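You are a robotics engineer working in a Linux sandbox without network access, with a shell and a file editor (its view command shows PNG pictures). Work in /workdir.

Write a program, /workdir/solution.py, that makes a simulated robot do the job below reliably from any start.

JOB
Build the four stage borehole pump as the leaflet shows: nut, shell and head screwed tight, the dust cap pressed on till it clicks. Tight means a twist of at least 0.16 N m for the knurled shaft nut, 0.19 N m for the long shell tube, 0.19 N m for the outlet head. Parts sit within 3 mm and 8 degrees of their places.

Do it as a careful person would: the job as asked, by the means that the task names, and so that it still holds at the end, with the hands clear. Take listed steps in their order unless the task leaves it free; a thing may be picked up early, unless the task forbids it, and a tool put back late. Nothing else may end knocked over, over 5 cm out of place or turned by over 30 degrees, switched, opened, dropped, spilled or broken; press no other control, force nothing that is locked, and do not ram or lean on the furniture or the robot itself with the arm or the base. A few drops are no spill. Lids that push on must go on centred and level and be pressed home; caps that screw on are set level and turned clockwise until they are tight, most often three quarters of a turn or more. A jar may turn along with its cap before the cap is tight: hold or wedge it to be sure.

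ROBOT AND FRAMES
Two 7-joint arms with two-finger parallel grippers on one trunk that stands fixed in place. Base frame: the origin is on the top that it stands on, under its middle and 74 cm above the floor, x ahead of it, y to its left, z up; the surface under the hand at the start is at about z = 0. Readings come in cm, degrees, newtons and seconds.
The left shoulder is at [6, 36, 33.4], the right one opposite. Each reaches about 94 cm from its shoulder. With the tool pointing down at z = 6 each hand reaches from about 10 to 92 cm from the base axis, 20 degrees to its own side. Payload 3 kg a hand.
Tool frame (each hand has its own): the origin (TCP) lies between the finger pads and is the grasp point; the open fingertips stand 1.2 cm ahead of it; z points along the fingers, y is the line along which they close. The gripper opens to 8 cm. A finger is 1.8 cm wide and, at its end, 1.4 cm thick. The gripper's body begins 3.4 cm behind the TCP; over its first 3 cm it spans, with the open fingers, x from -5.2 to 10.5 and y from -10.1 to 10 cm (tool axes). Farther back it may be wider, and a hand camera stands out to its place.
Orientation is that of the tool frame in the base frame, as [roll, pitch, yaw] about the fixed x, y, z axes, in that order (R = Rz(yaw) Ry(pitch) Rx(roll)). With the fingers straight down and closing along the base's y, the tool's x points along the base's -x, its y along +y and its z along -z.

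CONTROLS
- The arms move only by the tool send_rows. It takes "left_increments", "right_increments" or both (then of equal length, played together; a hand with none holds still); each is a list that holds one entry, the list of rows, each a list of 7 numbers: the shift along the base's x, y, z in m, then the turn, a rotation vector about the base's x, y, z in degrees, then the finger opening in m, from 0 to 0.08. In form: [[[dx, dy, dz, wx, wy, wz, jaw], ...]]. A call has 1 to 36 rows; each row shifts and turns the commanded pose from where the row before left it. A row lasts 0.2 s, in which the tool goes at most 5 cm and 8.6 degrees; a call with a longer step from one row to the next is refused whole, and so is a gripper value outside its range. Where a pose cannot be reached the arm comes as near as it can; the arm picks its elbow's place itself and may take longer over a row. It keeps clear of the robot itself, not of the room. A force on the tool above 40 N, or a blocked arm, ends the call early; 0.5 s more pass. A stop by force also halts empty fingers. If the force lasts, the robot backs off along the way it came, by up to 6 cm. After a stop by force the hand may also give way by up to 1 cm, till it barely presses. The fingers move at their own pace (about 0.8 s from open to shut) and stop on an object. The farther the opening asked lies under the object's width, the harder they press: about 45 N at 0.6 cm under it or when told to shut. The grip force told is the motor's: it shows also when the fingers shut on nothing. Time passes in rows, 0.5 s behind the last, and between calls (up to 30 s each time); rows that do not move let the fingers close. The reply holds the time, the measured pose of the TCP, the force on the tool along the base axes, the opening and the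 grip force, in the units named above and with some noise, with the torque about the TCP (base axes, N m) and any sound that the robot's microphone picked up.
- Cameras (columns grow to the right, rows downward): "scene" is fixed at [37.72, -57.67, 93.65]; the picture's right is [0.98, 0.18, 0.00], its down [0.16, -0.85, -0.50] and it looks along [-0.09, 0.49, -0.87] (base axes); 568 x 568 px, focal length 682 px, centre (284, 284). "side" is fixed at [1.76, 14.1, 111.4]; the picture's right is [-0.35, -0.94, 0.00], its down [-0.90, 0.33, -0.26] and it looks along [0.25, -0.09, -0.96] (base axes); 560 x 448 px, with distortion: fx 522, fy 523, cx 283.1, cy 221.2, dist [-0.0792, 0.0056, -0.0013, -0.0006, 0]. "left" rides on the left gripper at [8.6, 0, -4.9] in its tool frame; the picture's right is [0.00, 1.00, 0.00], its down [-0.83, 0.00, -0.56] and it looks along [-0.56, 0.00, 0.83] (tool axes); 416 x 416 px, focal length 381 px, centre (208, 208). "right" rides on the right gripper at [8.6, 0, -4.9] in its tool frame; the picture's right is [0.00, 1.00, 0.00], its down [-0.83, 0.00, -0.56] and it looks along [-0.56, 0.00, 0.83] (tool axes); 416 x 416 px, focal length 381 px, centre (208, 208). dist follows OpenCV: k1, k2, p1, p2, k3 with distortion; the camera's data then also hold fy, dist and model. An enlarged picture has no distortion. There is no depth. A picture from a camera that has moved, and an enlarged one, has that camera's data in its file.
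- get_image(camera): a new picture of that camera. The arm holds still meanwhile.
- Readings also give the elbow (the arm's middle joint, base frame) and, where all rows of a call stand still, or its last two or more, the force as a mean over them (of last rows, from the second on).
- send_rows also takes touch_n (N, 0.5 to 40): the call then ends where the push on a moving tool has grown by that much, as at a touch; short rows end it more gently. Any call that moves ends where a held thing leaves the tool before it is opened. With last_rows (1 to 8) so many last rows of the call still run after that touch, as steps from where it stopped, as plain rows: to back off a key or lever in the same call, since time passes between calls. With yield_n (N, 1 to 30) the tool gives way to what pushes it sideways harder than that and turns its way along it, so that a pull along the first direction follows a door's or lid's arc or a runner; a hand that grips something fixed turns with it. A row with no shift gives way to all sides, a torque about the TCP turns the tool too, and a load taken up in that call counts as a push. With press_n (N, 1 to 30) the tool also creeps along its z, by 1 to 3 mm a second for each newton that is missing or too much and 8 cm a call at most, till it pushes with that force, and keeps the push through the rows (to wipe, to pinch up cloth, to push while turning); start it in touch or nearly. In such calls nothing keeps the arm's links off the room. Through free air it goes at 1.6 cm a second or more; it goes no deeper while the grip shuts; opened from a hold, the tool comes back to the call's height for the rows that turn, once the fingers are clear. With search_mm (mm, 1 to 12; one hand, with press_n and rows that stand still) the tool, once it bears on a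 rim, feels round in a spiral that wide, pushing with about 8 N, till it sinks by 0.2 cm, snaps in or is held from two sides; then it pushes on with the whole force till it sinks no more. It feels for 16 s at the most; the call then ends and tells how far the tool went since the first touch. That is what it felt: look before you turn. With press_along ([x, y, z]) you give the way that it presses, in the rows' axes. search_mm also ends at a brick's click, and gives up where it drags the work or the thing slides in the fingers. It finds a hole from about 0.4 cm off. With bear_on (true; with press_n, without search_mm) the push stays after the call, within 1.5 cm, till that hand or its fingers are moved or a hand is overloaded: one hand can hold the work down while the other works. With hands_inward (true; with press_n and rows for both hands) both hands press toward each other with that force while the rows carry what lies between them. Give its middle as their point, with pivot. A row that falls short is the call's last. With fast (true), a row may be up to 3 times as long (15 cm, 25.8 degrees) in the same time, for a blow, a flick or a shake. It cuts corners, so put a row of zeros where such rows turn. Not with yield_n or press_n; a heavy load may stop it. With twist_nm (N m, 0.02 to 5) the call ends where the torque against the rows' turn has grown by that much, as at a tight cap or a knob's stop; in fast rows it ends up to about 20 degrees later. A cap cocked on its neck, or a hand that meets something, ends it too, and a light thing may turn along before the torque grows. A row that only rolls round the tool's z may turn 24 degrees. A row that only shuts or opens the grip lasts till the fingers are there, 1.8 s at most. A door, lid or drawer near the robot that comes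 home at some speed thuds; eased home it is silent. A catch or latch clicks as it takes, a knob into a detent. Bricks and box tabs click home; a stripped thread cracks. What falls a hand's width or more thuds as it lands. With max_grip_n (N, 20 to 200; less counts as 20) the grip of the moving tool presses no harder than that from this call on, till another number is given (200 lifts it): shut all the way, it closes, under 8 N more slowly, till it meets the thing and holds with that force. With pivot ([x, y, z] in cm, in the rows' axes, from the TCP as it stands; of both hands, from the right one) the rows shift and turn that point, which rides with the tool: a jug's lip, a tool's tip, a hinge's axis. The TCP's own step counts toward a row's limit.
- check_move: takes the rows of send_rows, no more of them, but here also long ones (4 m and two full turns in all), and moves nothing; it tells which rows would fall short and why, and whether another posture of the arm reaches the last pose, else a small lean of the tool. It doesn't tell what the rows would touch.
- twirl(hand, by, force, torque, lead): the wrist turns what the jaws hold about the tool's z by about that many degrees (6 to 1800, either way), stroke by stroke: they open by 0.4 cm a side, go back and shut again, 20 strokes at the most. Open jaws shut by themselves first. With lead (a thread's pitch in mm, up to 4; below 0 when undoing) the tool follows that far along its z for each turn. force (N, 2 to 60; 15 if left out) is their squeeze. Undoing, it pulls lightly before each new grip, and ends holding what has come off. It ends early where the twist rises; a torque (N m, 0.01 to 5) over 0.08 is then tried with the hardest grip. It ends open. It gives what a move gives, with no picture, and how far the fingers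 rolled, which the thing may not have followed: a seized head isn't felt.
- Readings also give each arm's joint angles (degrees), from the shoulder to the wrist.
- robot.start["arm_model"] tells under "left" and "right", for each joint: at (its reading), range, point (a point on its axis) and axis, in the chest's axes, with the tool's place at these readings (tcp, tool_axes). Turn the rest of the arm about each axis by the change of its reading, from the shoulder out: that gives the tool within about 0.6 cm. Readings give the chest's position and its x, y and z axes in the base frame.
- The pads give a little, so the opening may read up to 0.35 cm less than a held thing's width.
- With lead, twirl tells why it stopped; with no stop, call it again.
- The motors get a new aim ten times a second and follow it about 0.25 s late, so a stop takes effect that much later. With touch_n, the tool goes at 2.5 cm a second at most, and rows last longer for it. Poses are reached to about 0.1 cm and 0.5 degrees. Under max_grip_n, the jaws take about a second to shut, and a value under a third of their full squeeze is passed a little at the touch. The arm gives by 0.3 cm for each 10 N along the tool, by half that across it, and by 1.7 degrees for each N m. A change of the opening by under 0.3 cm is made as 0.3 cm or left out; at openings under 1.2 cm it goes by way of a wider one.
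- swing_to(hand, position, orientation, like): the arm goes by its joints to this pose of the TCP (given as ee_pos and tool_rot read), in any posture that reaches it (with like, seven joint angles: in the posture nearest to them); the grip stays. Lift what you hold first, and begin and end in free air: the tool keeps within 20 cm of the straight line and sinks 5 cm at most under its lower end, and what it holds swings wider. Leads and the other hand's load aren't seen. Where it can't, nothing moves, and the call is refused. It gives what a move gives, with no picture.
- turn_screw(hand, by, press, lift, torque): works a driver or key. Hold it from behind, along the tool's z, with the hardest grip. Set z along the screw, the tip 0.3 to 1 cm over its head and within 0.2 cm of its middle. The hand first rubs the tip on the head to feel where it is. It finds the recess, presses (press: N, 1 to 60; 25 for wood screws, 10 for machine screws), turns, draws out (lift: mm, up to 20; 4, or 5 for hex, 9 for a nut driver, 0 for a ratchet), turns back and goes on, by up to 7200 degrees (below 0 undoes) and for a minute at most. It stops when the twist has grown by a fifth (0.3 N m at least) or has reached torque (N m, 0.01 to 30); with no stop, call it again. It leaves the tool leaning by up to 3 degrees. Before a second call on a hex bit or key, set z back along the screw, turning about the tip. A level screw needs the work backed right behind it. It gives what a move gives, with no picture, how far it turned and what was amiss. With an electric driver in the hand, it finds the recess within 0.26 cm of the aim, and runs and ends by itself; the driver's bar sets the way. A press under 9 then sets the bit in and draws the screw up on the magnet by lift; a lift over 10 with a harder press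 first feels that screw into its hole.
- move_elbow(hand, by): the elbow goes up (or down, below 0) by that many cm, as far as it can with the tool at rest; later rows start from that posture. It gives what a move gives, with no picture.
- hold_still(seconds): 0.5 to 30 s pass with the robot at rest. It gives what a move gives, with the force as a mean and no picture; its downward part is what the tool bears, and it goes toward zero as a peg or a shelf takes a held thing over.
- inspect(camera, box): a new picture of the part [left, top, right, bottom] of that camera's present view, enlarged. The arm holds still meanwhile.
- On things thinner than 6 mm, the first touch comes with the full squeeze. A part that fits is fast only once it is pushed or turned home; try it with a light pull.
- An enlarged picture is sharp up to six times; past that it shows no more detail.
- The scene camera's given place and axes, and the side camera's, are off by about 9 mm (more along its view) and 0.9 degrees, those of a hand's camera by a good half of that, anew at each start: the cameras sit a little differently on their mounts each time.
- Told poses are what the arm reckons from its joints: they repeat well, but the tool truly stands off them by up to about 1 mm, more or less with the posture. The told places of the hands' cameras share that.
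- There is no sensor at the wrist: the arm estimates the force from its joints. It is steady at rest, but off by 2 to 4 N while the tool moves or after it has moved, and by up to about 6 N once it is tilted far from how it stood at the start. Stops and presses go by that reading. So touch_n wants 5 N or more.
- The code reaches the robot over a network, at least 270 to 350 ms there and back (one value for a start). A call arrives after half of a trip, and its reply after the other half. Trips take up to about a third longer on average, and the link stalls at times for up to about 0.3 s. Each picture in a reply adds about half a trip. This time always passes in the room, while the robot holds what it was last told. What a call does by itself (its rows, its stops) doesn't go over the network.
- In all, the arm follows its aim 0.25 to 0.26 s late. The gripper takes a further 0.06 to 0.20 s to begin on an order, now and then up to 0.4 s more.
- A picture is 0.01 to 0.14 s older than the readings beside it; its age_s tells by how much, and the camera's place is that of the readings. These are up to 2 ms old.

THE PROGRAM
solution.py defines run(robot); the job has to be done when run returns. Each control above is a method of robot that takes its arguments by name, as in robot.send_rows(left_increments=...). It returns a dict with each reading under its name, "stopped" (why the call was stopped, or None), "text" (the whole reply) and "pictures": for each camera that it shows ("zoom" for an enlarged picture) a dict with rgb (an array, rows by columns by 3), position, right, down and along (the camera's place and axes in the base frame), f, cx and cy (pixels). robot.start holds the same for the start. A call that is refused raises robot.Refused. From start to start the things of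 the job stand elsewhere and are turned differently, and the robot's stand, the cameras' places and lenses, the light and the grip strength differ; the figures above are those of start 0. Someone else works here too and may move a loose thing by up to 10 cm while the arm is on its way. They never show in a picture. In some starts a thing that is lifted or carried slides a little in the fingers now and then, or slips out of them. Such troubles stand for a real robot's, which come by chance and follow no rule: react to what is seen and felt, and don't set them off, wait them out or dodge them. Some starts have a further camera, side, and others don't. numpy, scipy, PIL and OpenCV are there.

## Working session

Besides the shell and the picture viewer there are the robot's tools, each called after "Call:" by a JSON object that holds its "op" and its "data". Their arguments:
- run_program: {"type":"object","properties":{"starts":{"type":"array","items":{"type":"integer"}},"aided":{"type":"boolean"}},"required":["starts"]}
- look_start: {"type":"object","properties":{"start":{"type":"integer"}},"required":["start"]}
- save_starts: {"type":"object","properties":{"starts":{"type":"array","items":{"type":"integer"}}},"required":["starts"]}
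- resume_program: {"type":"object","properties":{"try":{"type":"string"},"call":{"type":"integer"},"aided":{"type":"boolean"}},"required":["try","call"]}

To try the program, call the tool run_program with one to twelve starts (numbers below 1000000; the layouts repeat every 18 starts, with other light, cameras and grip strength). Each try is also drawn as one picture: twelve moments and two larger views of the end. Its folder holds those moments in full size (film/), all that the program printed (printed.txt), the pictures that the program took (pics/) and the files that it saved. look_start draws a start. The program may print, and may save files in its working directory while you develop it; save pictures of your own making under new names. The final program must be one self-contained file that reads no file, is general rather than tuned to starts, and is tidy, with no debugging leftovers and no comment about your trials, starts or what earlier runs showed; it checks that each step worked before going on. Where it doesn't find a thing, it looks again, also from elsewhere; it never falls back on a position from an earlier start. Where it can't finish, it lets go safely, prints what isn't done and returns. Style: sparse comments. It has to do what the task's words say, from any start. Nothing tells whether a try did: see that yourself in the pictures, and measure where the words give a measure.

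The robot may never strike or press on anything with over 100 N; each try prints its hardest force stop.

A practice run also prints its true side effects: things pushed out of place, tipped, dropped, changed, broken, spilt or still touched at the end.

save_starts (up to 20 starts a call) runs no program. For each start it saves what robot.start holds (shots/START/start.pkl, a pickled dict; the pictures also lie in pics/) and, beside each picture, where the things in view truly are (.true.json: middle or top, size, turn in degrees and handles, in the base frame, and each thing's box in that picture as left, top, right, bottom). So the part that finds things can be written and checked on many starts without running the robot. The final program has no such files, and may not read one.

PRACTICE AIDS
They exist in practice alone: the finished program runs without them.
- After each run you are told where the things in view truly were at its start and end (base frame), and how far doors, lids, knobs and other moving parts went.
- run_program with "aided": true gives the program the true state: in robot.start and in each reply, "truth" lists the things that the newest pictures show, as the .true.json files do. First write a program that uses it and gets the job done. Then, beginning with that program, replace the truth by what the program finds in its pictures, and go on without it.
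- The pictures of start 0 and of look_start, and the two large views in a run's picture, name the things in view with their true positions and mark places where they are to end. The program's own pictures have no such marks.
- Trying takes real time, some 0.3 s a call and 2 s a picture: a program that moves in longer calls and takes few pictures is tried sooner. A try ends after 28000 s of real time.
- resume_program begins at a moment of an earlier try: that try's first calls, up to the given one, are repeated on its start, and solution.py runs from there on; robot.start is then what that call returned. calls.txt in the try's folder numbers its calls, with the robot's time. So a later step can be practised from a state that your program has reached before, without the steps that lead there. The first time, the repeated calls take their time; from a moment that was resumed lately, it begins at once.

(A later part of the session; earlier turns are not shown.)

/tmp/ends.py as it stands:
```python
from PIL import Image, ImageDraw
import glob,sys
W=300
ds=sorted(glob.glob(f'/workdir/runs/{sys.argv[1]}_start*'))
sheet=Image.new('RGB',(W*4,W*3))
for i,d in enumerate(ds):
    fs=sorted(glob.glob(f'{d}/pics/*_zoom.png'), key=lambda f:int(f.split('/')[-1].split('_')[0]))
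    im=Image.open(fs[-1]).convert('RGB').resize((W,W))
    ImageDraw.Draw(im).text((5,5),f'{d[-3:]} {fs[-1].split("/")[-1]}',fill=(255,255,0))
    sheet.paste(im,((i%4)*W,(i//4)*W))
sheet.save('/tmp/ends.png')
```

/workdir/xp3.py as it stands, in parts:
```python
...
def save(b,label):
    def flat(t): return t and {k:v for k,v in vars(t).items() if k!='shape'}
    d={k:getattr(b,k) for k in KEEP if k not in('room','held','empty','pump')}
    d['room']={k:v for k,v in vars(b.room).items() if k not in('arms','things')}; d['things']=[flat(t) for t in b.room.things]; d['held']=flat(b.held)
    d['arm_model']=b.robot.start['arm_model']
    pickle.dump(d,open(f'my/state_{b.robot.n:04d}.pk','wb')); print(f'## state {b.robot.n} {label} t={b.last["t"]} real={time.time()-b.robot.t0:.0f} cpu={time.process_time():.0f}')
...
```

Call:
{"op": "run_program", "data": {"starts": [302,303,304,305,306,307]}}

```text
start 302: the program ran to its end; ended at 1517 s after 692 calls; force stops 0; side effects: none; picture: runs/077_start302/film.png
truly, at the start (base frame, cm): strainer sleeve middle [16.6, -10.9, 1.4], turned -38.0 degrees; stage bowl middle [12.7, 2.7, 0.8], turned 89.0 degrees; stage impeller middle [22.9, -2.0, 0.9], turned 6.0 degrees; diffuser plate middle [48.0, 9.4, 0.5], turned -123.0 degrees; stage bowl middle [57.3, 23.6, 0.8], turned -3.0 degrees; stage impeller middle [29.5, 8.4, 0.9], turned -158.0 degrees; diffuser plate middle [19.2, 12.6, 0.5], turned -123.0 degrees; stage bowl middle [39.3, 31.3, 0.8], turned 128.0 degrees; stage impeller middle [8.1, -21.3, 0.9], turned 71.0 degrees; diffuser plate middle [34.4, -50.0, 0.5], turned -74.0 degrees; stage bowl middle [38.2, 8.1, 0.8], turned -65.0 degrees; stage impeller middle [6.2, -12.3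, 0.9], turned 41.0 degrees; diffuser plate middle [39.8, -37.4, 0.5], turned 142.0 degrees; top bearing middle [24.6, -23.8, 0.7], turned 17.0 degrees; check valve middle [32.0, -25.6, 2.1], turned -31.0 degrees; knurled shaft nut middle [21.4, 20.6, 0.6], turned -65.0 degrees
truly, at the end (base frame, cm): strainer sleeve middle [38.5, -6.0, 4.4], turned -67.0 degrees; stage bowl middle [38.5, -6.0, 7.6], turned 69.0 degrees; stage impeller middle [38.5, -6.0, 10.4], turned 31.0 degrees; diffuser plate middle [38.5, -6.0, 15.2], turned -134.0 degrees; stage bowl middle [38.5, -6.0, 11.9], turned -123.0 degrees; stage impeller middle [38.5, -6.0, 8.2], turned -150.0 degrees; diffuser plate middle [38.5, -6.0, 10.8], turned -123.0 degrees; stage bowl middle [38.5, -6.0, 9.8], turned 39.0 degrees; stage impeller middle [38.5, -6.0, 12.6], turned -90.0 degrees; diffuser plate middle [38.5, -6.0, 8.7], turned -4.0 degrees; stage bowl middle [38.5, -6.0, 14.1], turned -75.0 degrees; stage impeller middle [38.5, -6.0, 14.7], turned 31.0 degrees; diffuser plate middle [38.5, -6.0, 13.0], turned -47.0 degrees; top bearing middle [38.5, -6.0, 16.2], turned 57.0 degrees; check valve middle [38.4, -6.0, 21.4], turned -52.0 degrees; knurled shaft nut middle [38.5, -6.0, 17.7], turned -145.0 degrees
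At 1499 s: heard: snap
The pump is built.

start 303: the program ran to its end; ended at 2371 s after 996 calls; force stops 0; side effects: none; picture: runs/077_start303/film.png
truly, at the start (base frame, cm): strainer sleeve middle [23.6, 6.7, 1.4], turned 149.0 degrees; stage bowl middle [29.6, 15.8, 0.8], turned -138.0 degrees; stage impeller middle [36.7, -28.9, 0.9], turned -27.0 degrees; diffuser plate middle [48.8, 23.4, 0.5], turned 95.0 degrees; stage bowl middle [10.2, 15.7, 0.8], turned -173.0 degrees; stage impeller middle [29.2, -9.8, 0.9], turned -164.0 degrees; diffuser plate middle [36.4, 30.3, 0.5], turned 95.0 degrees; stage bowl middle [25.5, 23.8, 0.8], turned 91.0 degrees; stage impeller middle [38.6, -37.6, 0.9], turned 11.0 degrees; diffuser plate middle [47.7, 14.7, 0.5], turned 107.0 degrees; stage bowl middle [31.0, 47.1, 0.8], turned 22.0 degrees; stage impeller middle [26.8, -1.9, 0.9], turned 49.0 degrees; diffuser plate middle [28.1, -19.8, 0.5], turned -60.0 degrees; top bearing middle [49.1, 4.7, 0.7], turned -138.0 degrees; check valve middle [12.4, -15.3, 2.1], turned 12.0 degrees; knurled shaft nut middle [17.5, 20.6, 0.6], turned 38.0 degrees
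truly, at the end (base frame, cm): strainer sleeve middle [38.5, 4.0, 4.4], turned 132.0 degrees; stage bowl middle [38.5, 4.0, 7.6], turned -138.0 degrees; stage impeller middle [38.5, 4.0, 14.7], turned 30.0 degrees; diffuser plate middle [38.5, 4.0, 13.0], turned 16.0 degrees; stage bowl middle [38.5, 4.0, 11.9], turned -150.0 degrees; stage impeller middle [38.5, 4.0, 10.4], turned -31.0 degrees; diffuser plate middle [38.5, 4.0, 10.8], turned -94.0 degrees; stage bowl middle [38.5, 4.0, 9.8], turned 81.0 degrees; stage impeller middle [38.5, 4.0, 12.6], turned 30.0 degrees; diffuser plate middle [38.5, 4.0, 15.2], turned 78.0 degrees; stage bowl middle [38.5, 4.0, 14.1], turned -18.0 degrees; stage impeller middle [38.5, 4.0, 8.2], turned 28.0 degrees; diffuser plate middle [38.5, 4.0, 8.7], turned -40.0 degrees; top bearing middle [38.5, 4.0, 16.2], turned -174.0 degrees; check valve middle [38.5, 4.0, 21.4], turned -65.0 degrees; knurled shaft nut middle [38.5, 4.0, 17.7], turned -174.0 degrees
The diffuser did not stay in the fingers.
The nut did not stay in the fingers.
The tube has to be reversed.
The tube is not where it was seen.
At 2354 s: heard: snap
The pump is built.

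start 304: the program ran to its end; ended at 1889 s after 894 calls; force stops 0; side effects: none; picture: runs/077_start304/film.png
truly, at the start (base frame, cm): strainer sleeve middle [50.2, 40.2, 1.4], turned -77.0 degrees; stage bowl middle [47.5, 15.7, 0.8], turned -119.0 degrees; stage impeller middle [26.4, 4.9, 0.9], turned 19.0 degrees; diffuser plate middle [17.7, 11.8, 0.5], turned -62.0 degrees; stage bowl middle [32.3, 43.8, 0.8], turned -165.0 degrees; stage impeller middle [10.4, 0.8, 0.9], turned 116.0 degrees; diffuser plate middle [33.2, 34.8, 0.5], turned -153.0 degrees; stage bowl middle [14.0, 49.4, 0.8], turned -41.0 degrees; stage impeller middle [24.5, -15.4, 0.9], turned 31.0 degrees; diffuser plate middle [31.6, -5.4, 0.5], turned -124.0 degrees; stage bowl middle [49.0, 28.4, 0.8], turned -88.0 degrees; stage impeller middle [42.8, 3.6, 0.9], turned 124.0 degrees; diffuser plate middle [22.8, -4.6, 0.5], turned -48.0 degrees; top bearing middle [21.6, 37.7, 0.7], turned -61.0 degrees; check valve middle [34.2, 25.0, 2.1], turned -35.0 degrees; knurled shaft nut middle [28.6, 54.5, 0.6], turned 122.0 degrees
truly, at the end (base frame, cm): strainer sleeve middle [38.5, 14.0, 4.4], turned 81.0 degrees; stage bowl middle [38.5, 14.0, 14.1], turned -129.0 degrees; stage impeller middle [38.5, 14.0, 10.4], turned 30.0 degrees; diffuser plate middle [38.5, 14.0, 8.7], turned -42.0 degrees; stage bowl middle [38.5, 14.0, 7.6], turned 173.0 degrees; stage impeller middle [38.5, 14.0, 14.7], turned 149.0 degrees; diffuser plate middle [38.5, 14.0, 13.0], turned 15.0 degrees; stage bowl middle [38.5, 14.0, 9.8], turned -112.0 degrees; stage impeller middle [38.5, 14.0, 8.2], turned 90.0 degrees; diffuser plate middle [38.5, 14.0, 15.2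], turned -94.0 degrees; stage bowl middle [38.5, 14.0, 11.9], turned 168.0 degrees; stage impeller middle [38.5, 14.0, 12.6], turned 150.0 degrees; diffuser plate middle [38.5, 14.0, 10.8], turned -29.0 degrees; top bearing middle [38.5, 14.0, 16.2], turned -110.0 degrees; check valve middle [38.5, 14.0, 21.4], turned -45.0 degrees; knurled shaft nut middle [38.5, 14.0, 17.7], turned 27.0 degrees
The impeller slipped out on the way.
At 1874 s: heard: snap
The pump is built.

start 305: the program ran to its end; ended at 1568 s after 695 calls; force stops 0; side effects: none; picture: runs/077_start305/film.png
truly, at the start (base frame, cm): strainer sleeve middle [16.5, -5.1, 1.4], turned -57.0 degrees; stage bowl middle [38.7, 14.5, 0.8], turned 173.0 degrees; stage impeller middle [27.2, -14.1, 0.9], turned -107.0 degrees; diffuser plate middle [32.0, 28.9, 0.5], turned -5.0 degrees; stage bowl middle [14.5, 8.8, 0.8], turned -168.0 degrees; stage impeller middle [49.0, -1.4, 0.9], turned -47.0 degrees; diffuser plate middle [25.7, 0.3, 0.5], turned 34.0 degrees; stage bowl middle [14.2, 18.1, 0.8], turned 51.0 degrees; stage impeller middle [31.4, -26.7, 0.9], turned -143.0 degrees; diffuser plate middle [42.2, -15.4, 0.5], turned 49.0 degrees; stage bowl middle [47.7, 9.6, 0.8], turned 51.0 degrees; stage impeller middle [37.7, -29.2, 0.9], turned 88.0 degrees; diffuser plate middle [41.0, -42.5, 0.5], turned -76.0 degrees; top bearing middle [20.9, -12.9, 0.7], turned -176.0 degrees; check valve middle [27.1, -20.0, 2.1], turned -52.0 degrees; knurled shaft nut middle [42.5, 24.4, 0.6], turned 81.0 degrees
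truly, at the end (base frame, cm): strainer sleeve middle [38.5, -1.0, 4.4], turned -79.0 degrees; stage bowl middle [38.5, -1.0, 7.6], turned 153.0 degrees; stage impeller middle [38.5, -1.0, 8.2], turned -91.0 degrees; diffuser plate middle [38.5, -1.0, 8.7], turned -26.0 degrees; stage bowl middle [38.5, -1.0, 9.8], turned -158.0 degrees; stage impeller middle [38.5, -1.0, 14.7], turned -90.0 degrees; diffuser plate middle [38.5, -1.0, 15.2], turned 4.0 degrees; stage bowl middle [38.5, -1.0, 11.9], turned 80.0 degrees; stage impeller middle [38.5, -1.0, 12.6], turned 89.0 degrees; diffuser plate middle [38.5, -1.0, 13.0], turned 98.0 degrees; stage bowl middle [38.5, -1.0, 14.1], turned 21.0 degrees; stage impeller middle [38.5, -1.0, 10.4], turned 150.0 degrees; diffuser plate middle [38.5, -1.0, 10.8], turned 112.0 degrees; top bearing middle [38.5, -1.0, 16.2], turned -144.0 degrees; check valve middle [38.5, -1.0, 21.4], turned -53.0 degrees; knurled shaft nut middle [38.5, -1.0, 17.7], turned 110.0 degrees
At 1553 s: heard: snap
The pump is built.

start 306: the program ran to its end; ended at 2061 s after 856 calls; force stops 0; side effects: none; picture: runs/077_start306/film.png
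truly, at the start (base frame, cm): strainer sleeve middle [25.7, 20.9, 1.4], turned -80.0 degrees; stage bowl middle [11.4, -8.1, 0.8], turned 74.0 degrees; stage impeller middle [47.3, -5.7, 0.9], turned 15.0 degrees; diffuser plate middle [19.4, 36.0, 0.5], turned 58.0 degrees; stage bowl middle [27.6, 3.3, 0.8], turned -58.0 degrees; stage impeller middle [37.9, -36.4, 0.9], turned -25.0 degrees; diffuser plate middle [36.2, 25.2, 0.5], turned 114.0 degrees; stage bowl middle [35.1, 14.2, 0.8], turned 64.0 degrees; stage impeller middle [27.2, -25.3, 0.9], turned 167.0 degrees; diffuser plate middle [3.7, -21.6, 0.5], turned -147.0 degrees; stage bowl middle [11.3, 6.8, 0.8], turned -146.0 degrees; stage impeller middle [35.0, -4.5, 0.9], turned -165.0 degrees; diffuser plate middle [41.3, -17.5, 0.5], turned -23.0 degrees; top bearing middle [14.0, 19.0, 0.7], turned 58.0 degrees; check valve middle [32.7, -17.5, 2.1], turned -96.0 degrees; knurled shaft nut middle [40.8, -8.4, 0.6], turned -108.0 degrees
truly, at the end (base frame, cm): strainer sleeve middle [38.5, 4.0, 4.4], turned -69.0 degrees; stage bowl middle [38.5, 4.0, 11.9], turned 64.0 degrees; stage impeller middle [38.5, 4.0, 8.2], turned 31.0 degrees; diffuser plate middle [38.5, 4.0, 15.2], turned 19.0 degrees; stage bowl middle [38.5, 4.0, 14.1], turned -88.0 degrees; stage impeller middle [38.5, 4.0, 14.7], turned 29.0 degrees; diffuser plate middle [38.5, 4.0, 10.8], turned 94.0 degrees; stage bowl middle [38.5, 4.0, 7.6], turned 64.0 degrees; stage impeller middle [38.5, 4.0, 12.6], turned -149.0 degrees; diffuser plate middle [38.4, 4.0, 13.0], turned -158.0 degrees; stage bowl middle [38.5, 4.0, 9.8], turned -126.0 degrees; stage impeller middle [38.5, 4.0, 10.4], turned -150.0 degrees; diffuser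 plate middle [38.5, 4.0, 8.7], turned -15.0 degrees; top bearing middle [38.5, 4.0, 16.2], turned 7.0 degrees; check valve middle [38.5, 4.0, 21.4], turned -70.0 degrees; knurled shaft nut middle [38.5, 4.0, 17.7], turned -93.0 degrees
The tube has to be reversed.
At 2045 s: heard: snap
The pump is built.

start 307: the program ran to its end; ended at 2536 s after 898 calls; force stops 0; side effects: none; picture: runs/077_start307/film.png
truly, at the start (base frame, cm): strainer sleeve middle [32.8, 7.2, 1.4], turned 2.0 degrees; stage bowl middle [21.5, -3.1, 0.8], turned -86.0 degrees; stage impeller middle [28.6, -9.3, 0.9], turned -58.0 degrees; diffuser plate middle [12.3, 6.1, 0.5], turned 83.0 degrees; stage bowl middle [20.9, 13.2, 0.8], turned -121.0 degrees; stage impeller middle [24.7, -28.8, 0.9], turned -66.0 degrees; diffuser plate middle [11.2, 18.3, 0.5], turned 33.0 degrees; stage bowl middle [22.8, 23.1, 0.8], turned 79.0 degrees; stage impeller middle [35.7, -32.5, 0.9], turned -47.0 degrees; diffuser plate middle [45.1, -43.7, 0.5], turned 41.0 degrees; stage bowl middle [32.3, 16.0, 0.8], turned 177.0 degrees; stage impeller middle [19.0, -35.9, 0.9], turned -164.0 degrees; diffuser plate middle [45.5, -21.5, 0.5], turned 111.0 degrees; top bearing middle [20.4, -13.6, 0.7], turned -29.0 degrees; check valve middle [18.4, -23.1, 2.1], turned 140.0 degrees; knurled shaft nut middle [38.9, 6.2, 0.6], turned 20.0 degrees
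truly, at the end (base frame, cm): strainer sleeve middle [38.5, -6.0, 4.4], turned -1.0 degrees; stage bowl middle [38.5, -6.0, 7.6], turned -105.0 degrees; stage impeller middle [38.5, -6.0, 8.2], turned -30.0 degrees; diffuser plate middle [38.5, -6.0, 13.0], turned 64.0 degrees; stage bowl middle [38.5, -6.0, 14.1], turned -150.0 degrees; stage impeller middle [38.5, -6.0, 12.6], turned 150.0 degrees; diffuser plate middle [38.5, -6.0, 10.8], turned 46.0 degrees; stage bowl middle [38.5, -6.0, 11.9], turned 60.0 degrees; stage impeller middle [38.5, -6.0, 10.4], turned -29.0 degrees; diffuser plate middle [38.5, -6.0, 8.7], turned 90.0 degrees; stage bowl middle [38.5, -6.0, 9.8], turned 147.0 degrees; stage impeller middle [38.5, -6.0, 14.7], turned -150.0 degrees; diffuser plate middle [38.5, -6.0, 15.2], turned 143.0 degrees; top bearing middle [38.5, -6.0, 16.2], turned -7.0 degrees; check valve middle [38.5, -6.0, 21.4], turned 30.0 degrees; knurled shaft nut middle [38.5, -6.0, 17.7], turned -11.0 degrees
The tube has to be reversed.
At 2519 s: heard: snap
The pump is built.
```

```bash
cd /workdir && python3 /tmp/ends.py 077 && python3 -c "
from PIL import Image
Image.open('/tmp/ends.png').crop((0,0,1200,600)).save('/tmp/ends.png')
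s=Image.new('RGB',(1200,800))
for i in range(6):
    s.paste(Image.open(f'/workdir/runs/077_start{302+i}/film.png').crop((120,600,520,1000)),((i%3)*400,(i//3)*400))
s.save('/tmp/m.png')" && cmp solution.py keep/sol_i.py && cmp solution.py runs/077_start302/solution.py && grep -nE "open\(|pickle|truth|# dev|traceback" solution.py; grep -n "^import\|^from" solution.py
```

```text
2:import functools
3:import heapq
4:import itertools
5:from collections import Counter, namedtuple
7:import cv2
8:import numpy as np
9:from scipy import ndimage
10:from scipy.optimize import linear_sum_assignment
11:from scipy.spatial.transform import Rotation
```

View /tmp/ends.png

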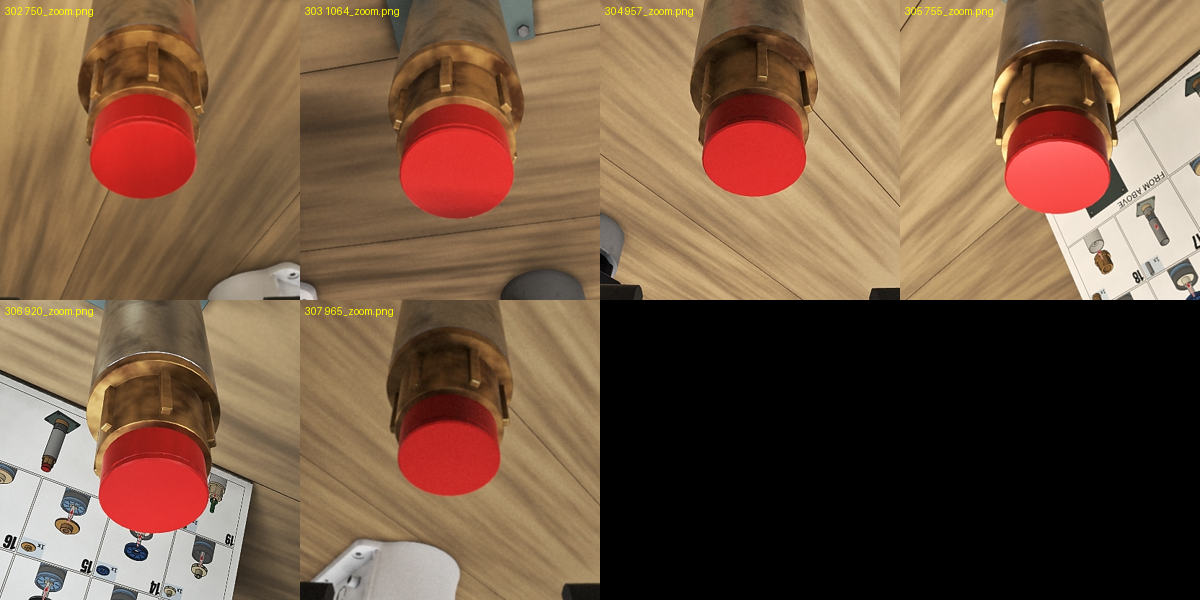

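View /tmp/m.png

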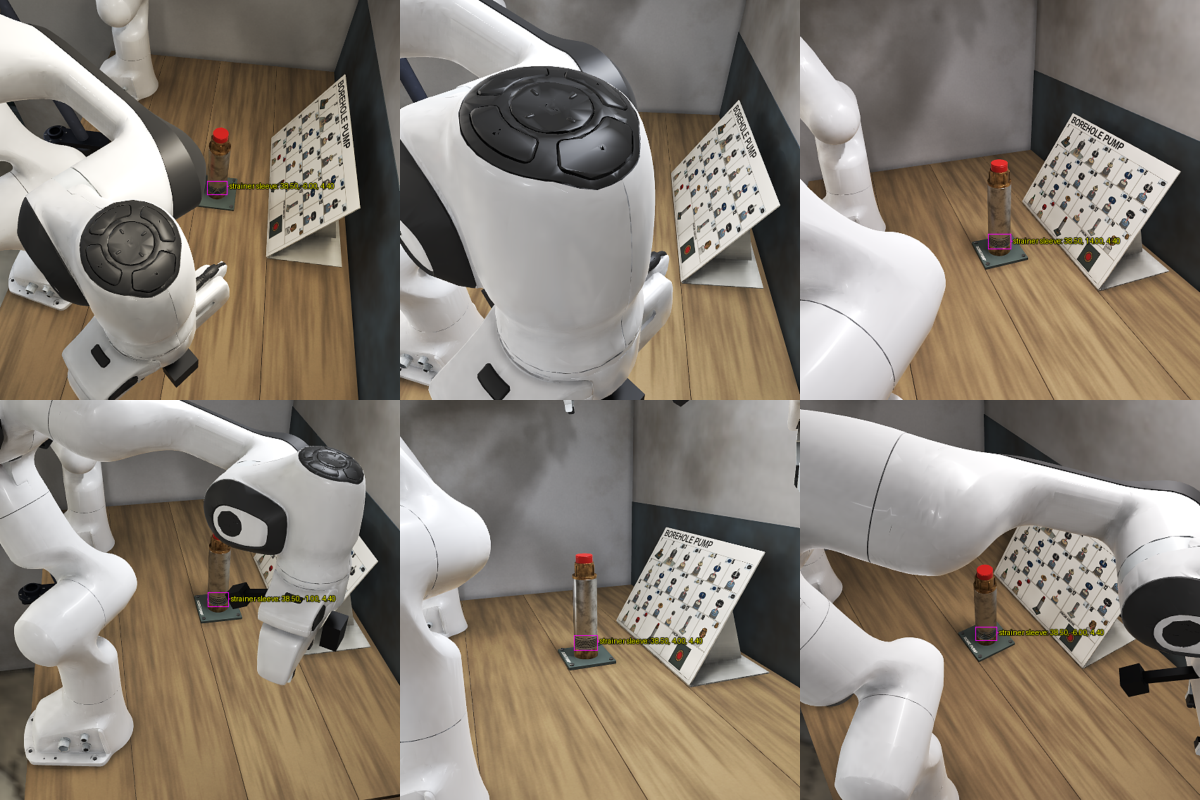

